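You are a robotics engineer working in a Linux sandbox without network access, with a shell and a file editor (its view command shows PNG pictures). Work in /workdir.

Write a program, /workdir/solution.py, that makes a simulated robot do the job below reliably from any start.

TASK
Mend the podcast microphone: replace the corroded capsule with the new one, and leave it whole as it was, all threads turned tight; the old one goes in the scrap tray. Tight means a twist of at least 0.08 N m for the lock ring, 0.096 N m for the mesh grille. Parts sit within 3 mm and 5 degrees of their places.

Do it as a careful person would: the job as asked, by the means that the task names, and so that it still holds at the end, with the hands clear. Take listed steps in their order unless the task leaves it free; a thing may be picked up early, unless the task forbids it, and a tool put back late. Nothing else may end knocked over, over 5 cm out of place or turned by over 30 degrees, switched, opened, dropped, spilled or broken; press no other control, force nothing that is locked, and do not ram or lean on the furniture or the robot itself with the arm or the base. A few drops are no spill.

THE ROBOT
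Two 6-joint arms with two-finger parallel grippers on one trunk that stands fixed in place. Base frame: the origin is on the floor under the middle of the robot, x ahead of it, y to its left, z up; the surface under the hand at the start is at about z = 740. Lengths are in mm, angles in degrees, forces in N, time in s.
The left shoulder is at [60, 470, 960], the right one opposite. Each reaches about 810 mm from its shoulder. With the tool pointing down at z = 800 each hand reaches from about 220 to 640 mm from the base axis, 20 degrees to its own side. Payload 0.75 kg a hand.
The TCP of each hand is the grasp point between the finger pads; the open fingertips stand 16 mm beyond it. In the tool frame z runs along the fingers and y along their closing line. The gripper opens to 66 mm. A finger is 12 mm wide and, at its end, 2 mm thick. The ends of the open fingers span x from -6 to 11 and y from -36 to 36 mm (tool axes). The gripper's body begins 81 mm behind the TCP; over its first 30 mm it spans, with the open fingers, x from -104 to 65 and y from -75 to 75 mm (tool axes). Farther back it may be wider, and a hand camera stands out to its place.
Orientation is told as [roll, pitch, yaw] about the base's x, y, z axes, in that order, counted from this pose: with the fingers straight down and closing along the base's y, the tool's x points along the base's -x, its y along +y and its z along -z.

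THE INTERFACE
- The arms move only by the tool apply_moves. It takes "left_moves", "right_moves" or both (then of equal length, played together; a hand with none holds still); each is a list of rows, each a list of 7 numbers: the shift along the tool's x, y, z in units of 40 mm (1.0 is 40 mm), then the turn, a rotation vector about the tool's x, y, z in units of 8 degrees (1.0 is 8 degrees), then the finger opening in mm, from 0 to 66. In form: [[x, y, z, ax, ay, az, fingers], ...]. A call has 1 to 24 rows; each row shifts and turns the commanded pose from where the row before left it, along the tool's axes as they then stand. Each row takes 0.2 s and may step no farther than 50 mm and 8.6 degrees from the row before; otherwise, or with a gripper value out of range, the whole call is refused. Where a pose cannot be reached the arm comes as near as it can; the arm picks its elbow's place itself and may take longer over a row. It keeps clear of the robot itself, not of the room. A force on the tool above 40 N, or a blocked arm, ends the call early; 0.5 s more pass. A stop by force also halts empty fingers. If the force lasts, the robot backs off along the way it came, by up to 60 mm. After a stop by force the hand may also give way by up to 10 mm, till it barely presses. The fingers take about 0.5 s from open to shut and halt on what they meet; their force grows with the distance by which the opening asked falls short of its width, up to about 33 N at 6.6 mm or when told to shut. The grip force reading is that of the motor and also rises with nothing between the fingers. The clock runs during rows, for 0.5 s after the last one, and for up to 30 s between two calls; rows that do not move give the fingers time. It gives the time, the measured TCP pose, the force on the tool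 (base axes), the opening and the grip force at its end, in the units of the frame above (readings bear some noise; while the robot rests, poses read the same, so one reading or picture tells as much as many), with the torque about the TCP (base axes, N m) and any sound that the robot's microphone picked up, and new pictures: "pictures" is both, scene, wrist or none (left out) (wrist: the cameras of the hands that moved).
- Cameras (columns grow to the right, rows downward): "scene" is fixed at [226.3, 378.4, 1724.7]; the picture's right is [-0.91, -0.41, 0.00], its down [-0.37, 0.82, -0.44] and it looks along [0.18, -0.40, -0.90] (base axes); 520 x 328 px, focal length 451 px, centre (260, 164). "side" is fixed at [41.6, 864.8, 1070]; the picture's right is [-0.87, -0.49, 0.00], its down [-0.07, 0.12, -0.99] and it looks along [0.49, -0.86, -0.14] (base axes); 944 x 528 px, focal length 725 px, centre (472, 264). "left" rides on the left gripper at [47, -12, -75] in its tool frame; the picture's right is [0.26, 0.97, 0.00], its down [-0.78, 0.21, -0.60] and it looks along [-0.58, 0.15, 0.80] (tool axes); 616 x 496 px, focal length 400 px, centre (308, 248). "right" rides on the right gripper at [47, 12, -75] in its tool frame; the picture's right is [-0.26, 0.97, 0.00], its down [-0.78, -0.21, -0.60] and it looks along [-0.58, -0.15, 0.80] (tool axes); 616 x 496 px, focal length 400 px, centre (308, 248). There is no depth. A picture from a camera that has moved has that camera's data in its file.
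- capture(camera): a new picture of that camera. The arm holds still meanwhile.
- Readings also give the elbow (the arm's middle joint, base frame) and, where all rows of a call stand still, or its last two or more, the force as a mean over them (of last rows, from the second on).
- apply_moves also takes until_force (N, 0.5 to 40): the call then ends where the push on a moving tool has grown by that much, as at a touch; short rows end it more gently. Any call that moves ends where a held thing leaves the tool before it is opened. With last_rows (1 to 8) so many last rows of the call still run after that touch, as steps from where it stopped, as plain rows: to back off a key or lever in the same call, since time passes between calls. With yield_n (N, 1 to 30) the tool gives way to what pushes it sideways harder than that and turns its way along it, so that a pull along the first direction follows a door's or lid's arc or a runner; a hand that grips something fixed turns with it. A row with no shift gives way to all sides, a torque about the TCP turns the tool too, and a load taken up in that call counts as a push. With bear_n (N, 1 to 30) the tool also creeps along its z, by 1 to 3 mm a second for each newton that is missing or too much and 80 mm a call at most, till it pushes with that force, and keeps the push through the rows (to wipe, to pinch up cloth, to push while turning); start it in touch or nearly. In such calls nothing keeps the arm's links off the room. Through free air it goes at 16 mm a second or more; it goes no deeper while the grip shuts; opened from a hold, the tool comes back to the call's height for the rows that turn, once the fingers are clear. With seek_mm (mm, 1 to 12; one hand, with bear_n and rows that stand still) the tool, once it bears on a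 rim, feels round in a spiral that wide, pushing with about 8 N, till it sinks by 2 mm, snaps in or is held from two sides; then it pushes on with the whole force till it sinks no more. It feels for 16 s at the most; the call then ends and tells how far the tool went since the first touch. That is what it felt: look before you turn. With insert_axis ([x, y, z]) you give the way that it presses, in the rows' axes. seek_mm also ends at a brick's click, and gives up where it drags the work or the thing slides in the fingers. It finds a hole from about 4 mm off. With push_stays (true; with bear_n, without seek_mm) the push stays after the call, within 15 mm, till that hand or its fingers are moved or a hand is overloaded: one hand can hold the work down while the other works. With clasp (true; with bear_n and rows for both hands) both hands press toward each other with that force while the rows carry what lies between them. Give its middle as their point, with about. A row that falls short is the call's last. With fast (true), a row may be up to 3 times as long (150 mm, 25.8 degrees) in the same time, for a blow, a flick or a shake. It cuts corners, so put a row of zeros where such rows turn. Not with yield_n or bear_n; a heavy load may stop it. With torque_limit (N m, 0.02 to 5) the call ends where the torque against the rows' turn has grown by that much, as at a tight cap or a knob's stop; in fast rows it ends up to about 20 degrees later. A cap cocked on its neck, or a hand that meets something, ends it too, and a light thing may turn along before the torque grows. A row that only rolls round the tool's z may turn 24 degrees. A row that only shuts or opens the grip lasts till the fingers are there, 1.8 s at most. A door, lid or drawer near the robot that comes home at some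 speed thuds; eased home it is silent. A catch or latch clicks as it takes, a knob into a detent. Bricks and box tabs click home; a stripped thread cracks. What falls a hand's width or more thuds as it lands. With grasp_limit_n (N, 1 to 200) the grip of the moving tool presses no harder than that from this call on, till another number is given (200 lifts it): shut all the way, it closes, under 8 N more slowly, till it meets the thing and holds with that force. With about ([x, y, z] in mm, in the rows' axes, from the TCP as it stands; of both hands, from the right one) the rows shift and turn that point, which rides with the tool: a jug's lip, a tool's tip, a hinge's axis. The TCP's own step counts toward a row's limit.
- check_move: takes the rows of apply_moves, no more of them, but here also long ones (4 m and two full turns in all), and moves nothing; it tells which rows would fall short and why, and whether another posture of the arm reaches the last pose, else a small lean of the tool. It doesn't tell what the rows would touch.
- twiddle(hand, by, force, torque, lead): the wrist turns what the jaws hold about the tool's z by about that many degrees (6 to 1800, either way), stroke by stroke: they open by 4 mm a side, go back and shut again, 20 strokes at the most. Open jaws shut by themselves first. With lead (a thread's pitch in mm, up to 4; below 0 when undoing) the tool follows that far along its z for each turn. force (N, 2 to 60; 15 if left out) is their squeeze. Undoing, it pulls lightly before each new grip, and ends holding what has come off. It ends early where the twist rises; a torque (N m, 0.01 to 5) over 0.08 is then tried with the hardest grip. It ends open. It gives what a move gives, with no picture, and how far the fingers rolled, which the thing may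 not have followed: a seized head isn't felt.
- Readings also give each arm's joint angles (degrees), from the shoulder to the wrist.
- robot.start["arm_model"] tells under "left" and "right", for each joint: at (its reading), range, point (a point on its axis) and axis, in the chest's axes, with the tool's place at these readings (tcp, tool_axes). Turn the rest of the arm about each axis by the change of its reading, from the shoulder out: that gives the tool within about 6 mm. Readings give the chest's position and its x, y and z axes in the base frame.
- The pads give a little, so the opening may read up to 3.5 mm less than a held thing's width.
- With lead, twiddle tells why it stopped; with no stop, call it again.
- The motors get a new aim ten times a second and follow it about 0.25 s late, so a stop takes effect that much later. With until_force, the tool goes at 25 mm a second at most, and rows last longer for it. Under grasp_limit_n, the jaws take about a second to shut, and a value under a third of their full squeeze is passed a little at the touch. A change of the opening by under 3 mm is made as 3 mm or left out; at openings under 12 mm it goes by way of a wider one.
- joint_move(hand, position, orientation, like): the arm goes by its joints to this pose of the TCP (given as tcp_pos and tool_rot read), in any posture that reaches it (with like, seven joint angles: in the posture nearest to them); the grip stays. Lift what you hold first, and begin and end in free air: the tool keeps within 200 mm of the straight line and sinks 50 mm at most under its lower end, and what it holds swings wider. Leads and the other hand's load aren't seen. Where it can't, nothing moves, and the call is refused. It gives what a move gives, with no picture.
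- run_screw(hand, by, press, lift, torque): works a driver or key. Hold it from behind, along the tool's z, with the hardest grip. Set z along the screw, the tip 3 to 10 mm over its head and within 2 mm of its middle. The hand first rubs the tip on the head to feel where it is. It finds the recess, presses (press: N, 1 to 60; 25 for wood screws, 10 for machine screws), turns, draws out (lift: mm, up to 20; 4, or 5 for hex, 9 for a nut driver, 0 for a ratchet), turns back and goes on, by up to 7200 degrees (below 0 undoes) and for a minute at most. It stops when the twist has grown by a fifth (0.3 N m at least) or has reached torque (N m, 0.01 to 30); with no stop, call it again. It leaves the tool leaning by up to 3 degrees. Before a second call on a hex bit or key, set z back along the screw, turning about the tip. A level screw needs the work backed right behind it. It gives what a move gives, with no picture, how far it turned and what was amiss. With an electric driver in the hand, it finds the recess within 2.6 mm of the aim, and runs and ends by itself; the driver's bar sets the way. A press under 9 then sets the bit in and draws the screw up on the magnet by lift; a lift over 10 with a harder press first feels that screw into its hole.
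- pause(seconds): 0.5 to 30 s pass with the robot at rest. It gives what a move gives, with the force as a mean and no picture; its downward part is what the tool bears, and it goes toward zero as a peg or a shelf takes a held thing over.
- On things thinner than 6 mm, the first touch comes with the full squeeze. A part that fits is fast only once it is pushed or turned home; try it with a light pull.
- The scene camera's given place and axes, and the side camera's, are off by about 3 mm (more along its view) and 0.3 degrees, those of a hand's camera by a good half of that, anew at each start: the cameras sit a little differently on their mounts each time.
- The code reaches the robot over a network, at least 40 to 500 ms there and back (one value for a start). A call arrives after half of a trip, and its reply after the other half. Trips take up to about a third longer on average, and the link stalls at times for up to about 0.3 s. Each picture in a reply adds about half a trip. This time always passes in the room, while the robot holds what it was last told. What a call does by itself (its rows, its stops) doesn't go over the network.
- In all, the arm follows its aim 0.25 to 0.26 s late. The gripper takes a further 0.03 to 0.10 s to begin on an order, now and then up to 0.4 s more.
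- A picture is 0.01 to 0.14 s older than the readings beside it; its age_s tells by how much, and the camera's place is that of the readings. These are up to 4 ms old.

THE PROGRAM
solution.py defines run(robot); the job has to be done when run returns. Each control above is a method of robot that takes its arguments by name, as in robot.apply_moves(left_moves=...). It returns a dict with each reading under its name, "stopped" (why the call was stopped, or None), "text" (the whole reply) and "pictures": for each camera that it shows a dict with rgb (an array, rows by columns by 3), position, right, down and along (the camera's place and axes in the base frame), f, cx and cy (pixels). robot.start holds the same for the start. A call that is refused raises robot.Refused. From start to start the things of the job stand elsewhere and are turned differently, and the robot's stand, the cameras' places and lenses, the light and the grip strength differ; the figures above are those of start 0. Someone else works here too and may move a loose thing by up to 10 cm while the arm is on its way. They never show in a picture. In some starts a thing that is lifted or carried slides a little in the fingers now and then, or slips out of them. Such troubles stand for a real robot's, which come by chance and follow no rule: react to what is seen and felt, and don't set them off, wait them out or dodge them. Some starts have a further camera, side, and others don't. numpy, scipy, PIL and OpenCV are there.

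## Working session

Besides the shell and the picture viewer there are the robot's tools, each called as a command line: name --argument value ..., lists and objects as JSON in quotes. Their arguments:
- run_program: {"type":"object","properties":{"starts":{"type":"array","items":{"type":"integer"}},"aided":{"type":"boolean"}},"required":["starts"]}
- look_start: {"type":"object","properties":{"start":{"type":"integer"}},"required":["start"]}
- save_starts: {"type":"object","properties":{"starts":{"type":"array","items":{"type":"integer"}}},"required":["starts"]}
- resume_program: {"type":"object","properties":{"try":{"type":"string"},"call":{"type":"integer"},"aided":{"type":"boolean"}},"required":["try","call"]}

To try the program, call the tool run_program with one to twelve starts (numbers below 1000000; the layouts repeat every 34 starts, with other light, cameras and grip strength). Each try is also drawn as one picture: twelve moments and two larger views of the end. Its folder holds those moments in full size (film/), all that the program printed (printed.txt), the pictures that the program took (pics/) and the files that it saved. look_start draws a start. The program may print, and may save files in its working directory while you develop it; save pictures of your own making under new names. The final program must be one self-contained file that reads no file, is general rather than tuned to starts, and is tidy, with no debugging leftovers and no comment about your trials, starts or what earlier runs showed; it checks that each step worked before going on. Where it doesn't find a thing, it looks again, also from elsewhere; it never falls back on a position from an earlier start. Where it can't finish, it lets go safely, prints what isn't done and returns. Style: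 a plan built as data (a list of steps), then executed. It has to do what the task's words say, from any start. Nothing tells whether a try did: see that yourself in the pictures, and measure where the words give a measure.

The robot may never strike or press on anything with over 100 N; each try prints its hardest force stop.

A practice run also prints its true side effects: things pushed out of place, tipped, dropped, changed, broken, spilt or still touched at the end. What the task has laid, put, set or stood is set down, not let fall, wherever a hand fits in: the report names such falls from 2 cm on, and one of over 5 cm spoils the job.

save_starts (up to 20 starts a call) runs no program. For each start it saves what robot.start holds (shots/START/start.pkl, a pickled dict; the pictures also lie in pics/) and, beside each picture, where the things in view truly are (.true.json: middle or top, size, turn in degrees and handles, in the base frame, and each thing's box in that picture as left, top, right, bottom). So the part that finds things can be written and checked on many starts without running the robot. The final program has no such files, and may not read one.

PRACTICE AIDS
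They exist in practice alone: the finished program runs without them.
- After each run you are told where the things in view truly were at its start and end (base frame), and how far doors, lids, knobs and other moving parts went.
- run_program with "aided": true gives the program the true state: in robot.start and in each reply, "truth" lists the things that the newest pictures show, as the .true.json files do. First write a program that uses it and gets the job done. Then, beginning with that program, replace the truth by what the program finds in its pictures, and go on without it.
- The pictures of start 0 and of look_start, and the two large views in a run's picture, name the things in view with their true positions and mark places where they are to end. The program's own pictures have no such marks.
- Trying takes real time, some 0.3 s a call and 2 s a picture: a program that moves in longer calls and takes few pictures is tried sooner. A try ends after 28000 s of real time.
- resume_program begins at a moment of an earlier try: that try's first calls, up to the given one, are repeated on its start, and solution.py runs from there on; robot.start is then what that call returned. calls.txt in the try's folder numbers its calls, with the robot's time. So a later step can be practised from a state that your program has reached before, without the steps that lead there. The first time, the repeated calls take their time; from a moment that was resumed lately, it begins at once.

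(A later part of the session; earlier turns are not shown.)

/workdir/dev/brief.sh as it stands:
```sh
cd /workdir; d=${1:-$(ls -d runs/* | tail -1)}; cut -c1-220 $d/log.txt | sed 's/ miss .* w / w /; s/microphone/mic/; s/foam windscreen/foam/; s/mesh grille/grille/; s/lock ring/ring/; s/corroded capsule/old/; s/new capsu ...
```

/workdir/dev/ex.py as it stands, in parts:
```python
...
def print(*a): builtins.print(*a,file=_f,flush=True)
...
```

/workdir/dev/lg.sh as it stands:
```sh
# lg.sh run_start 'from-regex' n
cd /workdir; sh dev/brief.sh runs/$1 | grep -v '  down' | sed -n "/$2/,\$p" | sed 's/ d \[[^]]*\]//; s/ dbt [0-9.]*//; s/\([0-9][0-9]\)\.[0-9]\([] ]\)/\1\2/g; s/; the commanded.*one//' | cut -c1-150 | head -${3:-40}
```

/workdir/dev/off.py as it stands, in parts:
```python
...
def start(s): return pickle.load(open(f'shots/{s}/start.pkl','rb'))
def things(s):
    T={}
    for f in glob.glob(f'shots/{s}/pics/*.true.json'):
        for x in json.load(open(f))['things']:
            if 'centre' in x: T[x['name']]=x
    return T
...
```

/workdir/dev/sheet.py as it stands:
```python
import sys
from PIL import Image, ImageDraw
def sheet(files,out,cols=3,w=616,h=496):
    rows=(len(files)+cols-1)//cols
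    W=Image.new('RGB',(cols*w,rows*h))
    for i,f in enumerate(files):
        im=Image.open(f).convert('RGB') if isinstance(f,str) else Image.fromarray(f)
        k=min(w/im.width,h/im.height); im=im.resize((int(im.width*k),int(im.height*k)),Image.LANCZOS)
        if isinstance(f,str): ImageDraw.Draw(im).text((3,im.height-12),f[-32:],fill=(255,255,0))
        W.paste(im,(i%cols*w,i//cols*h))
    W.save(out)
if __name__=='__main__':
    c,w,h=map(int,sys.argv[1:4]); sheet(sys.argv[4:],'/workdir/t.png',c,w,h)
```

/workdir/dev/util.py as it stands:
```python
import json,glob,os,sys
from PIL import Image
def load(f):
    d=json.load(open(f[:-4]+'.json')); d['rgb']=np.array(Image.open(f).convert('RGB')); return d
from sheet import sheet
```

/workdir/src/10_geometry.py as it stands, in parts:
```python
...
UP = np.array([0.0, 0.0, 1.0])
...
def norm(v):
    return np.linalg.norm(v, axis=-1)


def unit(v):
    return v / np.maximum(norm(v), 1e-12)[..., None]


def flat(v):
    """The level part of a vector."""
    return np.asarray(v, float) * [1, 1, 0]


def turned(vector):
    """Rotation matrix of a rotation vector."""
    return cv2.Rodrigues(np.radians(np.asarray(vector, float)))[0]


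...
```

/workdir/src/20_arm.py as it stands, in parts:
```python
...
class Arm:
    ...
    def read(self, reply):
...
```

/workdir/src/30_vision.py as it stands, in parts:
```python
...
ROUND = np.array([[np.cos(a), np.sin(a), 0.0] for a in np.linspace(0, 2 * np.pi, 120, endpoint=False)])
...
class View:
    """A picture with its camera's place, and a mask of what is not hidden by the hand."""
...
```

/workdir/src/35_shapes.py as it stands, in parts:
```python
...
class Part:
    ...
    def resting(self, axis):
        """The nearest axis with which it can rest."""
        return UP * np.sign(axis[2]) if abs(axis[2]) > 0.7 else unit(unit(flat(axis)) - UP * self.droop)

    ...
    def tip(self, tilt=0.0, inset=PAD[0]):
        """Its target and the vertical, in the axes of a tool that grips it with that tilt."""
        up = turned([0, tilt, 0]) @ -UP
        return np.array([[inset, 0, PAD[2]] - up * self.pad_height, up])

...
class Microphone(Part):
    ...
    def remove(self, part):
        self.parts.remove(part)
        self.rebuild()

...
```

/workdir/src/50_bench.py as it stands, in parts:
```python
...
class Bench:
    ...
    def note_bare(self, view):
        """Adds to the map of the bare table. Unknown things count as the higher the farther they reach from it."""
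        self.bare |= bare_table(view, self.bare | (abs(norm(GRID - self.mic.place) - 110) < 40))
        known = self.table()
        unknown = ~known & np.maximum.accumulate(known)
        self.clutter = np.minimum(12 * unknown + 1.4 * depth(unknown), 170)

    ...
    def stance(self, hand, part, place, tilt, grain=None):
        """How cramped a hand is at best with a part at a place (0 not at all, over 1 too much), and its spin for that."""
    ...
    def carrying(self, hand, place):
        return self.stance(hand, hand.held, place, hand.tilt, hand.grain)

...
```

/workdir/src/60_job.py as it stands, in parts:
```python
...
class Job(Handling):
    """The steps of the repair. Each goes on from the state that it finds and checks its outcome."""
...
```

View /workdir/runs/044_start100/film.png

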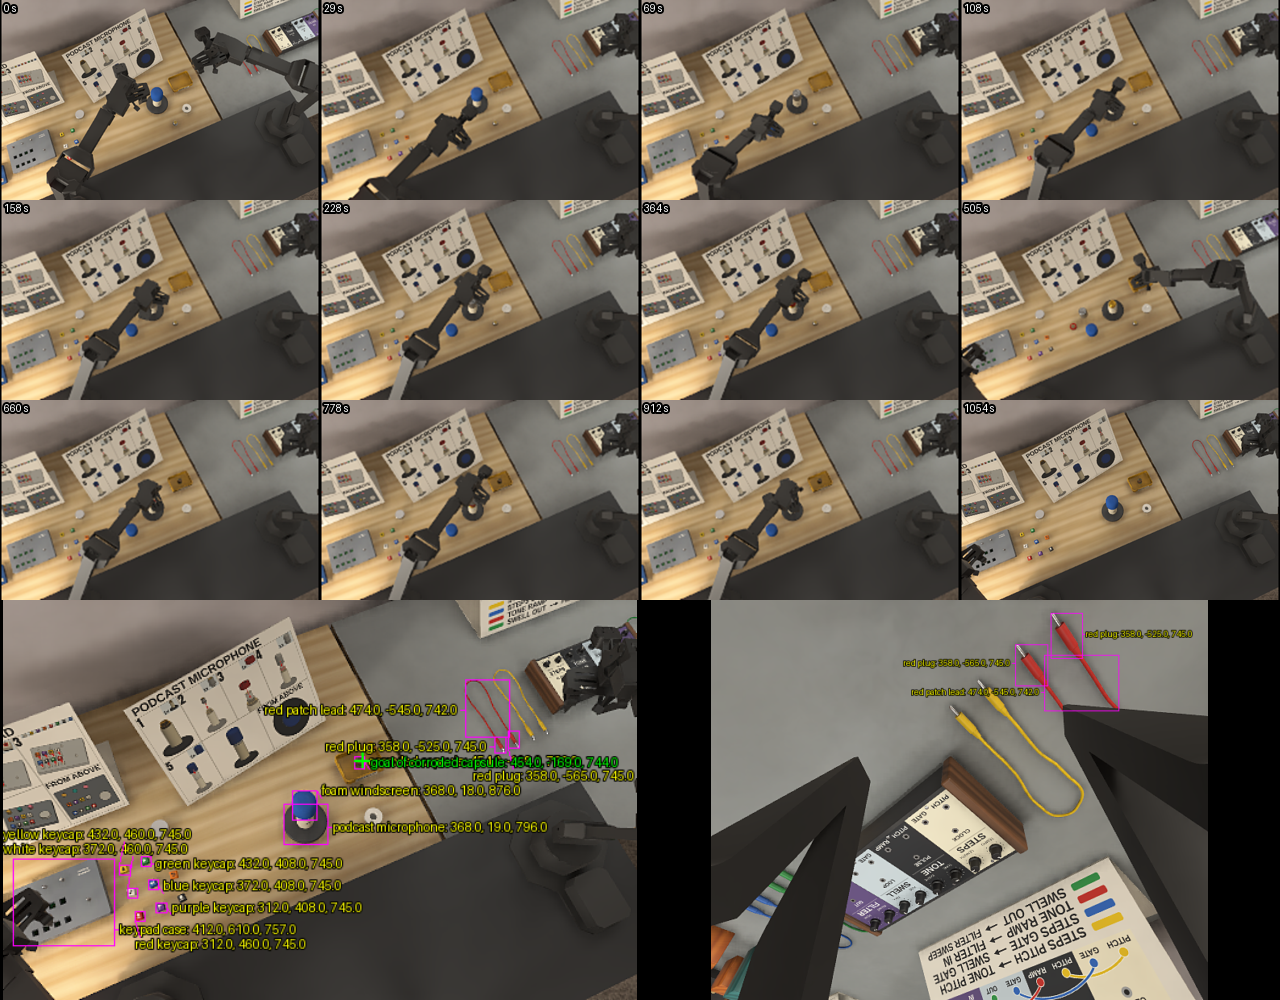

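```bash
cd /workdir && cp solution.py dev/final_044.py; sh dev/lg.sh 043_start38 'put the new' 70
```

```text
== put the new in t456
way new left 30 cramp 0.00
  #63 see new [297 -163 737] score 0.70
way new left 30 cramp 0.00
  #64 see new [296 -163 736] score 0.70
  #65 see new [296 -162 738] score 0.76
grip new t542 at [296 -161 737] w 18  
  #66 hold new [13 0.3 28] [-29 -0.2] score 0.69
ODD drop at row 8 16
RETRY the new has slipped from the fingers
SLIPPED t554 at [433 84 860] w 0.0  T micro 437 84 796 y-50 t0 | new 433 2 752 y-71 t98
  #67 see mic [435 83 739] score 0.90
  #68 see new [421 92 844] score 0.57 like -0.93
  changes [ 284. -164.] [426.   0.] [502. 118.] [292. -14.] [420. -64.] [288. 176.] [438. 202.] 7
  #69 see new [345 -86 707] score 0.38 ax [-0.0 0.0 -1.0] like -0.32
  #70 see new [223 -198 719] score 0.35 ax [1.0 -0.1 -0.1] like -0.35
  #71 see new [460 -45 722] score 0.48 ax [-0.2 -1.0 -0.1] like -0.72
  #72 see new [307 -197 718] score 0.22 ax [0.8 0.5 -0.1] like -1.00
  #73 see new [266 -198 721] score 0.19 ax [-1.0 -0.1 -0.1] like -1.00
  #74 see new [471 -37 744] score 0.38 like -1.27
  #75 see new [609 -139 710] score 0.19 ax [0.0 0.0 -1.0] like -1.00
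  #76 see new [505 71 729] score 0.52 ax [1.0 -0.0 -0.1] like -0.49
  #77 see new [677 -190 719] score 0.36 ax [0.5 0.9 -0.1] like -0.34
  #78 see new [441 -0.2 719] score 0.66 ax [1.0 0.1 -0.1] like 0.11
  #79 see new [443 2.0 719] score 0.72 ax [1.0 0.1 -0.1] like 0.17
FELL [428 0.0 740] [1.0 0.1 -0.1] T new 433 2 752 y-71 t98
way new right 10 cramp 0.64
  #80 see new [450 0.1 719] score 0.49 ax [1.0 0.2 -0.1]
  changes [ 284. -164.] [426.   0.] [502. 118.] [292. -14.] [288. 176.] [420. -64.] [438. 204.] 7
  #81 see new [426 112 741] score 0.38 like -0.42
  #82 see new [467 156 755] score 0.46 like -0.14
  #83 see new [671 65 752] score 0.32 like -0.44
  #84 see new [348 -73 721] score 0.46 ax [0.0 1.0 -0.1] like -0.24
  #85 see new [287 -214 738] score 0.13 like -1.00
  #86 see new [730 241 718] score 0.41 ax [0.5 0.9 -0.1] like -0.29
  #87 see new [524 378 714] score 0.36 ax [-0.0 0.0 -1.0] like -0.34
  #88 see new [697 257 719] score 0.27 ax [0.9 0.5 -0.1] like -1.00
  #89 see new [604 440 756] score 0.31 like -0.49
  #90 see new [445 6.2 719] score 0.64 ax [1.0 0.3 -0.1] like -0.49
  #91 see new [606 431 756] score 0.35 like -0.45
  #92 see new [736 236 719] score 0.40 ax [0.5 0.9 -0.1] like -0.30
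  #93 see new [627 478 740] score 0.42 like -0.38
  #94 see new [520 377 719] score 0.32 ax [-0.9 0.5 -0.1] like -0.38
  #95 see new [490 158 720] score 0.56 ax [0.6 0.8 -0.1] like -1.09
  #96 see new [605 469 719] score 0.50 ax [-0.8 -0.5 -0.1] like -0.26
  #97 see new [518 354 719] score 0.36 ax [-0.0 -1.0 -0.1] like -0.42
  #98 see new [702 222 718] score 0.41 ax [-0.9 -0.5 -0.1] like -0.39
  #99 see new [382 422 719] score 0.45 ax [-0.5 -0.9 -0.1] like -0.15
  #100 see new [298 -9.2 720] score 0.66 ax [-0.5 -0.9 -0.1] like -1.09
  #101 see new [396 387 707] score 0.45 ax [-0.0 -0.0 -1.0] like -0.25
  #102 see new [515 387 718] score 0.33 ax [-0.5 0.9 -0.1] like -0.37
  #103 see new [339 385 708] score 0.45 ax [-0.0 -0.0 -1.0] like -0.25
  #104 see new [625 478 740] score 0.44 like -0.36
  #105 see new [309 180 710] score 0.28 ax [0.0 0.0 -1.0] like -1.00
  #106 see new [716 218 719] score 0.49 ax [-0.5 -0.9 -0.1] like -0.31
  #107 see new [677 262 719] score 0.29 ax [-0.5 0.9 -0.1] like -1.00
  #108 see new [602 436 758] score 0.37 like -0.43
  #109 see new [685 45 719] score 0.29 ax [0.5 -0.9 -0.1] like -1.00
  #110 see new [439 -67 745] score 0.82 like -0.58
  #111 see new [522 380 713] score 0.39 ax [-0.0 0.0 -1.0] like -0.31
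  #112 see new [669 240 719] score 0.27 ax [-0.9 -0.5 -0.1] like -1.00
  #113 see new [703 224 718] score 0.45 ax [-0.9 -0.5 -0.1] like -0.35
  #114 see new [600 437 754] score 0.34 like -0.46
  #115 see new [601 434 754] score 0.31 like -0.49
  #116 see new [399 370 720] score 0.44 ax [-0.0 -1.0 -0.1] like -0.36
  #117 see new [454 423 719] score 0.46 ax [-0.0 -1.0 -0.1] like -0.72
  #118 see new [631 465 718] score 0.48 ax [0.5 -0.9 -0.1] like -0.32
  #119 see new [717 244 718] score 0.44 ax [0.0 1.0 -0.1] like -0.26
  #120 see new [685 61 715] score 0.29 ax [0.0 0.0 -1.0] like -1.00
  #121 see new [772 243 718] score 0.29 ax [1.0 -0.0 -0.1] like -1.00
```

```bash
cd /workdir && sh dev/brief.sh runs/043_start38 | grep 'see new \[4[2-5][0-9]\.[0-9] -\?[0-2]\?[0-9]\.' | cut -c1-170; cd runs/043_start38; python3 ../../dev/sheet.py 4 300 300 $(sh ../../dev/brief.sh runs/043_start38 | grep 'see new \[4[2-5][0-9]\.[0-9] -\?[0-2]\?[0-9]\.' | sed 's/ *#\([0-9]*\) .*/\1/' | head -12 | xargs printf 'm%03d.jpg ') ; ls t.png; mv t.png /workdir/ 2>/dev/null
```

```text
  #78 see new [441.4 -0.2 719.2] d [0.1 0.3 -1.7 5.7 0.0] score 0.66 dbt 2.57 ax [1.0 0.1 -0.1] like 0.11
  #79 see new [443.7 2.0 719.2] d [0.1 2.4 1.8 -22.5 -0.0] score 0.72 dbt 1.87 ax [1.0 0.1 -0.1] like 0.17
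  #80 see new [450.3 0.1 719.5] d [0.2 6.7 -2.7 3.1 -0.1] score 0.49 dbt 0.98 ax [1.0 0.2 -0.1]
  #90 see new [445.0 6.2 719.3] d [0.2 4.4 2.1 -14.2 -0.0] score 0.64 dbt 3.08 ax [1.0 0.3 -0.1] like -0.49
  #180 see new [449.6 4.9 719.4] d [0.3 8.6 2.5 9.2 -0.0] score 0.70 dbt 2.98 ax [1.0 0.2 -0.1] like 0.07
  #181 see new [450.3 4.0 719.4] d [0.2 0.8 -1.4 -18.6 -0.0] score 0.67 dbt 2.13 ax [1.0 0.2 -0.1] like 0.04
  #208 see new [448.0 5.8 725.6] d [6.4 13.0 -2.5 9.0 0.0] score 0.70 dbt 3.24 ax [1.0 0.2 -0.1] like 0.07
  #210 see new [450.1 4.0 719.6] d [0.5 2.3 -2.4 -18.8 -0.0] score 0.72 dbt 1.83 ax [1.0 0.2 -0.1] like 0.09
  #211 see new [450.5 0.3 719.0] d [-0.6 0.3 -3.6 -0.5 -0.1] score 0.51 dbt 0.97 ax [1.0 0.2 -0.1]
  #212 see new [450.3 -0.2 719.4] d [0.4 -0.1 -0.6 0.4 -0.2] score 0.41 dbt 0.92 ax [1.0 0.2 -0.1]
  #213 see new [450.2 1.1 718.5] d [-0.6 -0.2 0.8 0.0 0.0] score 0.51 dbt 0.97 ax [1.0 0.2 -0.1]
  #214 see new [450.1 0.6 719.0] d [0.5 -0.1 -0.4 -0.2 0.1] score 0.41 dbt 0.96 ax [1.0 0.2 -0.1]
  #215 see new [449.2 4.4 719.8] d [1.3 -0.8 2.4 3.7 0.0] score 0.39 dbt 0.96 ax [1.0 0.2 -0.1]
  #315 see new [449.8 5.7 719.7] d [0.5 9.1 4.3 -17.0 -0.0] score 0.69 dbt 2.69 ax [1.0 0.2 -0.1] like -0.18
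  #343 see new [448.3 8.9 724.7] d [5.6 11.9 0.2 -12.0 -0.0] score 0.68 dbt 4.33 ax [0.9 0.3 -0.1] like -0.19
  #406 see new [441.4 -0.1 719.3] d [0.2 0.3 -1.6 5.9 0.0] score 0.70 dbt 2.52 ax [1.0 0.1 -0.1] like -0.17
  #433 see new [439.1 2.8 721.8] d [2.6 12.3 1.4 -17.0 -0.0] score 0.67 dbt 4.78 ax [1.0 0.2 -0.1] like -0.20
  #496 see new [431.5 -1.7 709.5] d [5.0 0.2 0.0 0.0 -0.1] score 0.56 dbt 0.66 ax [0.0 0.0 -1.0] like -0.75
  #584 see new [441.2 -0.1 719.3] d [0.2 0.1 -1.4 4.8 0.0] score 0.66 dbt 2.62 ax [1.0 0.1 -0.1] like -0.21
  #674 see new [443.9 -1.3 719.2] d [0.0 2.8 -0.7 5.0 -0.0] score 0.57 dbt 3.30 ax [1.0 0.1 -0.1] like -0.30
  #749 see new [435.0 3.8 725.2] d [6.0 7.9 3.9 7.3 -0.1] score 0.57 dbt 2.04 ax [1.0 0.1 -0.1] like -0.46
  #764 see new [444.8 5.6 719.2] d [0.1 4.2 1.8 -15.1 -0.0] score 0.61 dbt 2.90 ax [1.0 0.3 -0.1] like -0.76
  #854 see new [442.2 1.6 719.1] d [-0.0 1.3 0.8 -19.4 -0.0] score 0.68 dbt 3.55 ax [1.0 0.2 -0.1] like -0.19
  #912 see new [446.1 1.5 718.7] d [-0.4 5.2 0.7 -19.4 -0.0] score 0.66 dbt 2.60 ax [1.0 0.2 -0.1] like -0.21ls: cannot access 't.png': No such file or directory
```

View /workdir/t.png

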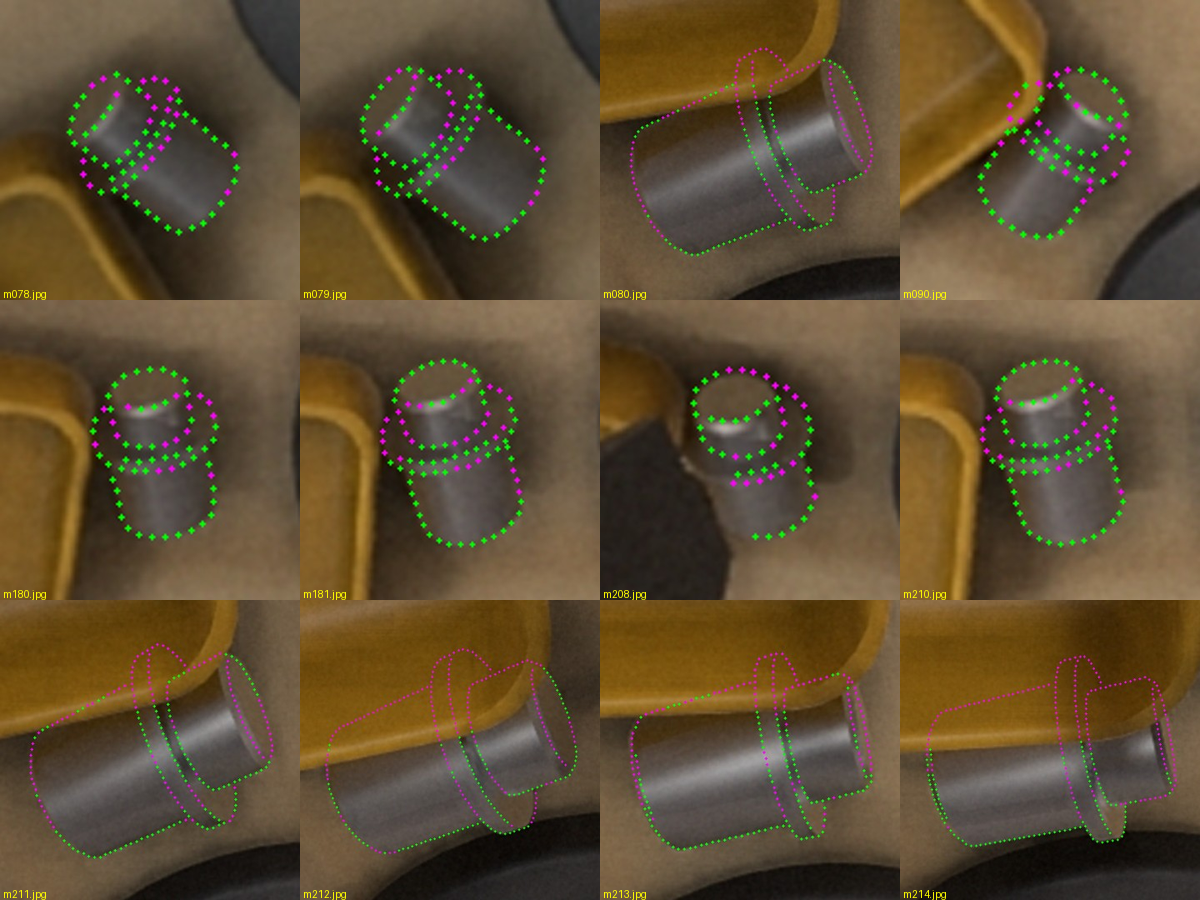

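```bash
cd /workdir && ls dev shots | tr '\n' ' '; for s in 7 29; do echo "## $s"; sh dev/lg.sh 043_start$s 'put the new' 400 | grep -v ' see ' | head -42; done
```

```text
dev: a1.py a2.py a3.py a4.py a5.py a6.py a7.py a8.py a9.py b1.py b2.py b3.py b4.py b5.py b6.py brief.sh build.sh bundle.py c1.py c2.py c3.py c4.py c5.py c6.py col.py crop.py crops.py dbg.py e1.py e2.py e3.py e4.py e5.py e6.py e7.py ed.py ex.py final_044.py last.sh lg.sh lib0.py off.py p1.py p10.py p11.py p2.py p3.py p4.py p5.py p6.py p7.py p8.py p9.py pb.py plot.py sheet.py sum.sh util.py vis0.py  shots: 0 1 10 105 11 12 13 14 140 15 16 17 175 18 19 2 20 21 210 22 23 24 245 25 26 27 28 280 29 3 30 31 315 32 33 34 35 350 385 4 420 455 490 5 525 560 595 6 630 665 7 70 8 9 ## 7
== put the new in t467
way new left 15 cramp 0.00
grip new t552 at [388 -46 741] w 19  
  #55 hold new [9.1 0.1 30] [-15 0.1] score 0.81
ODD drop at row 4 11
RETRY the new has slipped from the fingers
SLIPPED t563 at [369 99 858] w 0.0  heard: thud T micro 369 96 796 y-101 t0 | new 422 -87 752 y11 t98
  changes [384. -32.] [422. -78.] [ 436. -222.] [450.  90.] [ 384. -222.] [280. 264.] [362. 312.] [420. 266.] [ 434. -170.] 9
FELL [422 -86 739] [-0.2 1.0 -0.1] T new 422 -87 752 y11 t98
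way new right 0 cramp 0.00
grip new t618 at [419 -76 740] w 19  
spot [468 -66 740] [-0.8 0.5 -0.1] cramp 0.13 130
STOPPED t653 at [419 -77 851] w 0.0 stopped in row 6 (right hand): the held thing left the tool 
RETRY the new has slipped from the fingers
SLIPPED t654 at [419 -77 851] w 0.0  T micro 369 96 796 y-101 t0 | new 438 -73 752 y160 t98
  changes [384. -32.] [438. -60.] [ 436. -222.] [450.  90.] [ 384. -222.] [362. 312.] [280. 264.] [420. 266.] [ 434. -170.] 9
FELL [438 -72 740] [0.7 -0.7 -0.1] T new 438 -73 752 y160 t98
way new right 0 cramp 0.00
grip new t709 at [441 -75 740] w 30  
spot [468 -66 740] [-0.8 0.5 -0.1] cramp 0.13 130
set down t769 at [469 -64 742] w 62  T new 467 -68 752 y25 t98 | micro 369 96 796 y-101 t0
way new left -40 cramp 0.00
grip new t801 at [464 -59 739] w 19  
  #77 hold new [21 -0.1 19] [-49 0.1] score 0.69
spot [474 288 740] [0.0 0.0 1.0] cramp 0.04 10
  #78 hold new [21 0.1 25] [-46 0.1] score 0.82
ODD slid 4.2 deg 6.1 mm t821 at [478 289 773] w 18  T new 473 285 782 y-100 t7
  #79 hold new [21 0.2 25] [-46 0.1] score 0.79
set down t841 at [479 286 744] w 43  T new 474 287 755 y-102 t0 | micro 369 96 796 y-101 t0
way new left 0 cramp 0.00
grip new t872 at [475 287 737] w 19  
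  #83 hold new [4.5 0.2 28] [0.5 -0.2] score 0.80
  #84 hold new [4.7 0.2 30] [0.4 -0.2] score 0.74
put on t908 at [369 97 844] w 39  T new 369 96 859 y-128 t0 | micro 369 96 796 y-101 t0
rise 0.26
## 29
== put the new in t562
way new left 15 cramp 0.00
grip new t585 at [400 -46 744] w 18  
  #58 hold new [7.1 0.2 28] [-14 -0.2] score 0.80
ODD drop at row 9 16
RETRY the new has slipped from the fingers
SLIPPED t594 at [542 225 866] w 0.0  heard: thud T micro 541 222 796 y-94 t0 | new 473 94 752 y-174 t98
  changes [402. -42.] [466.  90.] [480. -24.] [560. -40.] [584.  32.] [538.  48.] [536. 348.] [638. 190.] [378. 134.] 11
FELL [470 87 740] [0.2 -1.0 -0.1] T new 473 94 752 y-174 t98
way new left 0 cramp 0.00
grip new t632 at [472 84 743] w 18  
spot [516 434 740] [0.8 0.6 -0.1] cramp 0.01 15
STOPPED t644 at [498 277 867] w 0.6 stopped in row 15 (left hand): the held thing left the tool heard: thud 
RETRY the new has slipped from the fingers
SLIPPED t644 at [498 277 867] w 0.6  T micro 541 222 796 y-94 t0 | new 344 365 752 y-134 t98
  changes [402. -42.] [480. -24.] [560. -38.] [482.  56.] [584.  32.] [538.  48.] [536. 348.] [638. 190.] [378. 134.] 11
  changes [402. -44.] [480. -24.] [560. -38.] [484.  58.] [584.  32.] [538.  48.] [536. 348.] [378. 134.] [638. 190.] 11
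FELL [340 359 740] [-0.8 0.5 -0.1] T new 344 365 752 y-134 t98
way new left 0 cramp 0.37
grip new t915 at [338 368 741] w 18  
STOPPED t917 at [340 367 766] w 0.0 stopped in row 6 (left hand): the held thing left the tool 
RETRY the new has slipped from the fingers
SLIPPED t918 at [340 367 766] w 0.0  T micro 541 222 796 y-94 t0 | new 336 369 752 y-122 t98
  changes [402. -44.] [480. -24.] [562. -40.] [484.  58.] [584.  32.] [538.  48.] [536. 348.] [378. 134.] [638. 190.] 11
FELL [333 362 739] [-0.9 0.3 -0.1] T new 336 369 752 y-122 t98
way new left 5 cramp 0.00
grip new t1005 at [328 371 741] w 30  
STOPPED t1008 at [331 370 768] w 0.0 stopped in row 6 (left hand): the held thing left the tool 
RETRY the new has slipped from the fingers
SLIPPED t1009 at [331 370 768] w 0.0  T micro 541 222 796 y-94 t0 | new 326 370 752 y-112 t98
  changes [402. -42.] [480. -24.] [560. -38.] [482.  56.] [584.  32.] [538.  48.] [538. 348.] [378. 134.] [638. 190.] 11
FELL [322 363 739] [-1.0 0.2 -0.1] T new 326 370 752 y-112 t98
way new left 5 cramp 0.00
grip new t1106 at [318 370 741] w 18  
spot [398 400 740] [0.8 0.5 -0.1] cramp 0.00 45
set down t1144 at [399 400 739] w 41  T new 392 394 752 y117 t98 | micro 541 222 796 y-94 t0
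way new left -40 cramp 0.09
grip new t1165 at [402 396 740] w 18  
  #272 hold new [23 -0.1 19] [-49 0.1] score 0.73
spot [360 266 740] [0.0 0.0 1.0] cramp 0.01 4
  #273 hold new [23 -0.0 19] [-48 0.2] score 0.74
set down t1193 at [361 265 735] w 44  T new 370 263 755 y-136 t0 | micro 541 222 796 y-94 t0
```

```bash
cd /workdir && sh dev/lg.sh 043_start3 'put the new' 600 | grep -v 'like -' | head -40; echo; sh dev/lg.sh 043_start46 'put the new' 600 | grep -v 'like -' | head -30
```

```text
== put the new in t781
way new left 35 cramp 0.00
  #182 see new [287 -169 739] score 0.78
  #183 see new [286 -169 739] score 0.82
grip new t890 at [285 -167 737] w 18  
  #184 hold new [13 0.4 27] [-33 -0.1] score 0.76
ODD drop at row 6 19
RETRY the new has slipped from the fingers
SLIPPED t900 at [497 141 859] w 0.0  heard: thud T micro 495 143 796 y-100 t0 | new 302 -14 756 y-175 t98
  #185 see mic [495 140 739] score 0.95
  changes [ 286. -166.] [382. -36.] [368.  42.] [624. 100.] [510.  66.] [532. 268.] [ 296. -232.] 7
  changes [ 286. -166.] [382. -36.] [368.  42.] [510.  66.] [624. 100.] [532. 268.] [ 296. -232.] [306. -66.] 8
  changes [ 286. -166.] [382. -36.] [368.  42.] [624. 102.] [510.  66.] [306. -66.] [ 294. -232.] [532. 268.] 8
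  changes [ 286. -166.] [382. -36.] [368.  42.] [510.  66.] [624. 100.] [534. 268.] [ 296. -232.] [306. -66.] 8
TROUBLE the new is nowhere to be seen

== put the new in t381
way new right 0 cramp 0.00
  #49 see new [363 -163 740] score 0.87
  #50 see new [363 -163 740] score 0.89
grip new t444 at [362 -164 739] w 19  
  #51 hold new [3.1 -0.1 30] [0.1 -0.1] score 0.78
spot [282 0.0 740] [0.0 0.0 1.0] cramp 0.00 1
ODD drop at row 4 15
RETRY the new has slipped from the fingers
SLIPPED t453 at [279 -4.2 770] w 8.5  heard: thud T micro 401 90 796 y-123 t0 | new 248 -74 755 y108 t180
  #52 see mic [402 82 740] score 0.92
  changes [246. -70.] [ 366. -194.] [ 260. -132.] [ 360. -160.] [ 374. -238.] [ 484. -136.] [ 448. -132.] [434. 282.] 8
  #54 see new [253 -80 711] score 0.87 ax [0.0 -0.0 -1.0] like 0.32
  #58 see new [253 -81 710] score 0.89 ax [0.0 -0.0 -1.0] like 0.34
  #59 see new [251 -82 709] score 0.88 ax [-0.0 0.0 -1.0] like 0.33
FELL [251 -82 739] [-0.0 -0.0 -1.0] T new 248 -74 755 y108 t180
way new left -40 cramp 0.00
  #60 see new [242 -76 701] score 0.91 ax [0.0 0.0 -1.0]
way new left -40 cramp 0.29
  #61 see new [241 -76 700] score 0.91 ax [0.0 0.0 -1.0]
STOPPED t508 at [240 -72 735] w 39  left hand out of reach, approached as far as the arm can: row 6 (row 6: the arm would meet the robot's body; short
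  #62 see new [240 -76 702] score 0.98 ax [0.0 0.0 -1.0]
grip new t516 at [241 -75 733] w 21  
spot [458 422 740] [0.8 0.6 -0.1] cramp 1.65 265
TROUBLE there is no room for the new
spot [458 422 740] [0.8 0.6 -0.1] cramp 1.65 265
```

```bash
cd /workdir && P='see new \[\(2[7-9]\|3[0-3]\)[0-9]\.[0-9] -\?[0-4]\?[0-9]\.'; sh dev/brief.sh runs/043_start3 | grep "$P" | cut -c1-170; sh dev/brief.sh runs/043_start3 | grep tray; cat dev/off.py | head -30; cd runs/043_start3; python3 ../../dev/sheet.py 4 300 300 $(sh ../../dev/brief.sh runs/043_start3 | grep "$P" | sed 's/ *#\([0-9]*\) .*/\1/' | head -7 | xargs printf 'm%03d.jpg ') $(ls pics/*scene.png | tail -1)
```

```text
  #24 see new [328.7 -41.5 743.5] d [3.1 1.6 -0.2 0.2 -0.4] score 0.32 dbt 0.56 like -1.18
  #192 see new [305.6 -28.7 724.6] d [1.5 4.3 -7.6 4.9 0.2] score 0.70 dbt 2.02 ax [0.1 -1.0 -0.1] like -0.25
  #194 see new [321.7 1.7 723.7] d [0.6 -0.3 -5.6 14.7 0.1] score 0.81 dbt 2.00 ax [-0.3 -1.0 -0.1] like -0.39
  #201 see new [326.6 0.3 719.2] d [0.1 -39.3 -26.7 -7.9 0.1] score 0.75 dbt 2.92 ax [-0.1 -1.0 -0.1] like -0.45
  #241 see new [307.0 -29.6 723.8] d [0.7 3.0 -6.6 7.6 0.2] score 0.70 dbt 2.27 ax [0.1 -1.0 -0.1] like -0.25
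  #290 see new [323.3 1.1 723.2] d [0.1 0.7 -2.1 -12.6 0.1] score 0.87 dbt 2.73 ax [-0.2 -1.0 -0.1] like -0.33
  #291 see new [306.2 -29.2 724.5] d [1.4 4.4 -8.1 7.0 0.2] score 0.67 dbt 2.70 ax [0.1 -1.0 -0.1] like -0.28
  #293 see new [334.8 28.7 718.1] d [-1.0 -25.6 -0.2 0.1 0.0] score 0.49 dbt 5.27 ax [-0.5 -0.9 -0.1] like -0.56
  #313 see new [322.5 2.3 723.4] d [0.3 0.2 -3.0 -14.1 0.1] score 0.79 dbt 1.83 ax [-0.2 -1.0 -0.1] like -0.41
  #384 see new [320.9 3.5 717.9] d [-1.2 -43.4 -23.8 -13.8 0.1] score 0.65 dbt 3.04 ax [-0.2 -1.0 -0.1] like -0.55
  #399 see new [301.2 -26.2 716.2] d [-4.8 36.1 1.6 0.8 -0.0] score 0.54 dbt 0.66 ax [0.0 0.0 -1.0] like -0.47
  #466 see new [322.3 1.8 724.3] d [1.2 -3.7 -5.6 14.4 0.1] score 0.82 dbt 1.99 ax [-0.3 -1.0 -0.1] like -0.38
  #474 see new [323.1 1.3 720.7] d [1.6 -41.4 -25.9 -13.5 0.1] score 0.79 dbt 2.57 ax [-0.2 -1.0 -0.1] like -0.41
  #513 see new [322.1 0.4 724.1] d [1.0 -2.2 -4.9 -14.2 0.1] score 0.85 dbt 1.92 ax [-0.2 -1.0 -0.1] like -0.35
  #530 see new [306.0 -28.2 725.0] d [1.8 4.6 -7.1 5.2 0.2] score 0.78 dbt 2.48 ax [0.1 -1.0 -0.1] like -0.17
  #531 see new [322.8 1.9 723.9] d [0.8 0.4 -5.3 -13.4 0.1] score 0.79 dbt 2.18 ax [-0.2 -1.0 -0.1] like -0.41
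  #533 see new [314.4 -36.6 721.4] d [-1.8 1.8 6.3 5.2 -0.1] score 0.49 dbt 4.25 ax [-0.1 1.0 -0.1] like -0.66
  tray [342.0 -2.0 740.0] [0.0 0.0 102.0] 0.93
== put the old in the scrap tray t495
  tray [348.0 4.0 740.0] [0.0 0.0 102.0] 0.92
  tray [328.0 -2.0 740.0] [0.0 0.0 114.0] 0.90
  tray [328.0 -4.0 740.0] [0.0 0.0 108.0] 0.80
import sys,glob,json,pickle,os,time
from PIL import Image
sys.path.insert(0,'dev')
for f in sorted(glob.glob('src/*.py')): exec(compile(open(f).read(),f,'exec'))
exec(open('dev/dbg.py').read().replace("open('log.txt', 'w')","sys.stdout")); exec(open('dev/util.py').read())
def shots(): return sorted(map(int,os.listdir('shots')))
def start(s): return pickle.load(open(f'shots/{s}/start.pkl','rb'))
def things(s):
    T={}
    for f in glob.glob(f'shots/{s}/pics/*.true.json'):
        for x in json.load(open(f))['things']:
            if 'centre' in x: T[x['name']]=x
    return T
CA=np.array([[.256,.9667,0],[-.7759,.2054,-.5965],[-.5766,.1528,.8026]])
```

View /workdir/t.png

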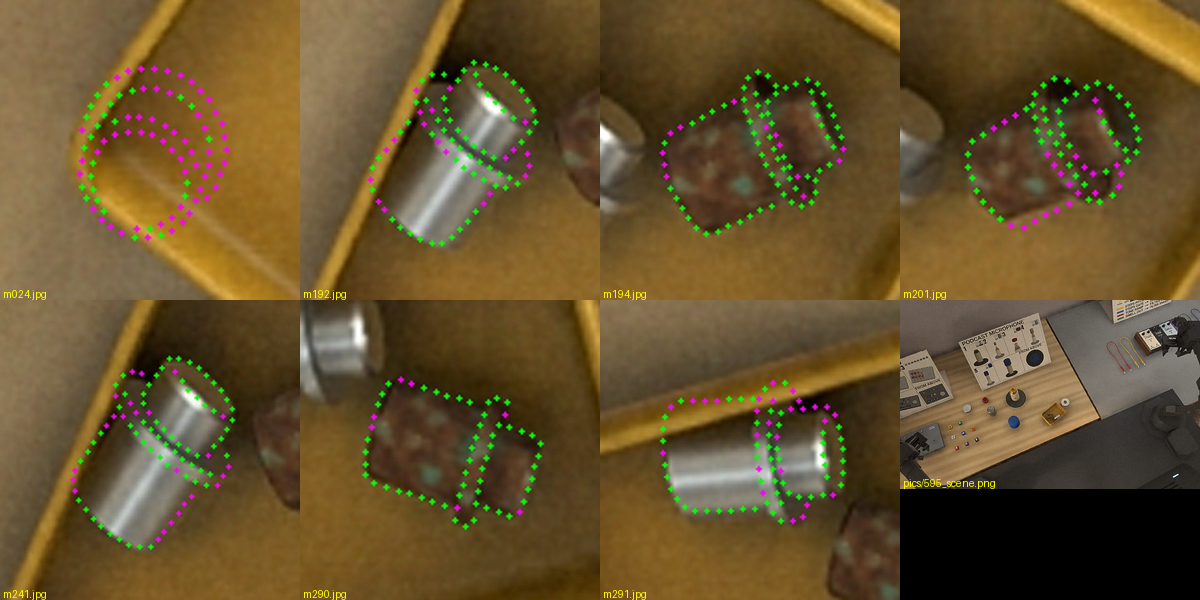

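```bash
cd /workdir && cat > dev/fake.py <<'E'
exec(open('dev/off.py').read())
class Fake:
    Refused=Exception
    def __init__(s,n): s.start=start(n)
    def capture(s,camera): return s.start
def job(n):
    j=Job(Fake(n)); T=things(n)
    j.mic.place=flat(T['podcast microphone']['centre'])+UP*740
    v=View(j.robot.start['pictures']['scene']); j.tray.spot(v); j.note_bare(v)
    return j
E
cat > dev/f1.py <<'E'
exec(open('dev/fake.py').read())
j=job(12); j.clutter[:]=0
for p in (j.foam,j.grille,j.ring,j.old): j.mic.remove(p)
part=j.new; h=j.left; h.held=part
h.grain=-(turned([0,-40,0])@-UP); part.axis=ROUND[0]; h.tip=part.tip(50)
for spot in ([300,250,740],[400,300,740],[458,422,740],[260,50,740],[520,250,740],[250,-60,740]):
    spot=np.array(spot,float); out=spot-h.chain.shoulder; row=[]
    for by in range(-180,180,30):
        part.axis=part.resting(unit(flat(turned(UP*by)@out)))
        row.append('%d:%.1f/%.1f'%(by,min(9,j.carrying(h,spot)[0]),min(9,j.stance(h,part,spot,-40)[0])))
    print(spot,int(norm(flat(out))),*row)
E
python3 dev/f1.py
```

```text
  tray [456.0 -104.0 740.0] [0.0 0.0 0.0] 0.74
[300. 250. 740.] 325 -180:1.0/5.8 -150:0.0/4.3 -120:0.0/2.8 -90:0.9/1.3 -60:2.4/0.0 -30:3.9/1.0 0:5.4/0.9 30:3.9/0.0 60:2.4/0.0 90:0.9/1.3 120:0.0/2.8 150:0.1/4.3
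[400. 300. 740.] 380 -180:0.7/4.7 -150:0.1/3.2 -120:1.6/1.7 -90:1.4/0.9 -60:0.9/0.9 -30:0.9/0.1 0:2.3/0.0 30:0.9/0.1 60:0.9/0.4 90:1.5/0.2 120:1.6/1.7 150:0.1/3.2
[458. 422. 740.] 400 -180:0.6/5.1 -150:0.2/3.6 -120:0.6/2.1 -90:2.1/0.6 -60:3.6/0.2 -30:5.1/0.2 0:6.6/0.0 30:5.1/0.2 60:3.6/0.2 90:2.1/0.6 120:0.6/2.1 150:0.2/3.6
[260.  50. 740.] 465 -180:9.0/4.5 -150:9.0/4.5 -120:9.0/3.3 -90:9.0/3.3 -60:9.0/3.3 -30:9.0/3.3 0:9.0/2.3 30:9.0/1.4 60:9.0/1.4 90:9.0/1.5 120:9.0/3.0 150:9.0/3.0
[520. 250. 740.] 510 -180:9.0/3.4 -150:9.0/2.5 -120:9.0/2.5 -90:9.0/2.5 -60:9.0/2.5 -30:9.0/3.4 0:9.0/4.9 30:9.0/3.4 60:9.0/1.9 90:9.0/0.4 120:9.0/0.4 150:9.0/1.9
[250. -60. 740.] 563 -180:9.0/9.0 -150:9.0/9.0 -120:9.0/9.0 -90:9.0/9.0 -60:9.0/9.0 -30:9.0/9.0 0:9.0/9.0 30:9.0/9.0 60:9.0/9.0 90:9.0/9.0 120:9.0/9.0 150:9.0/9.0
```

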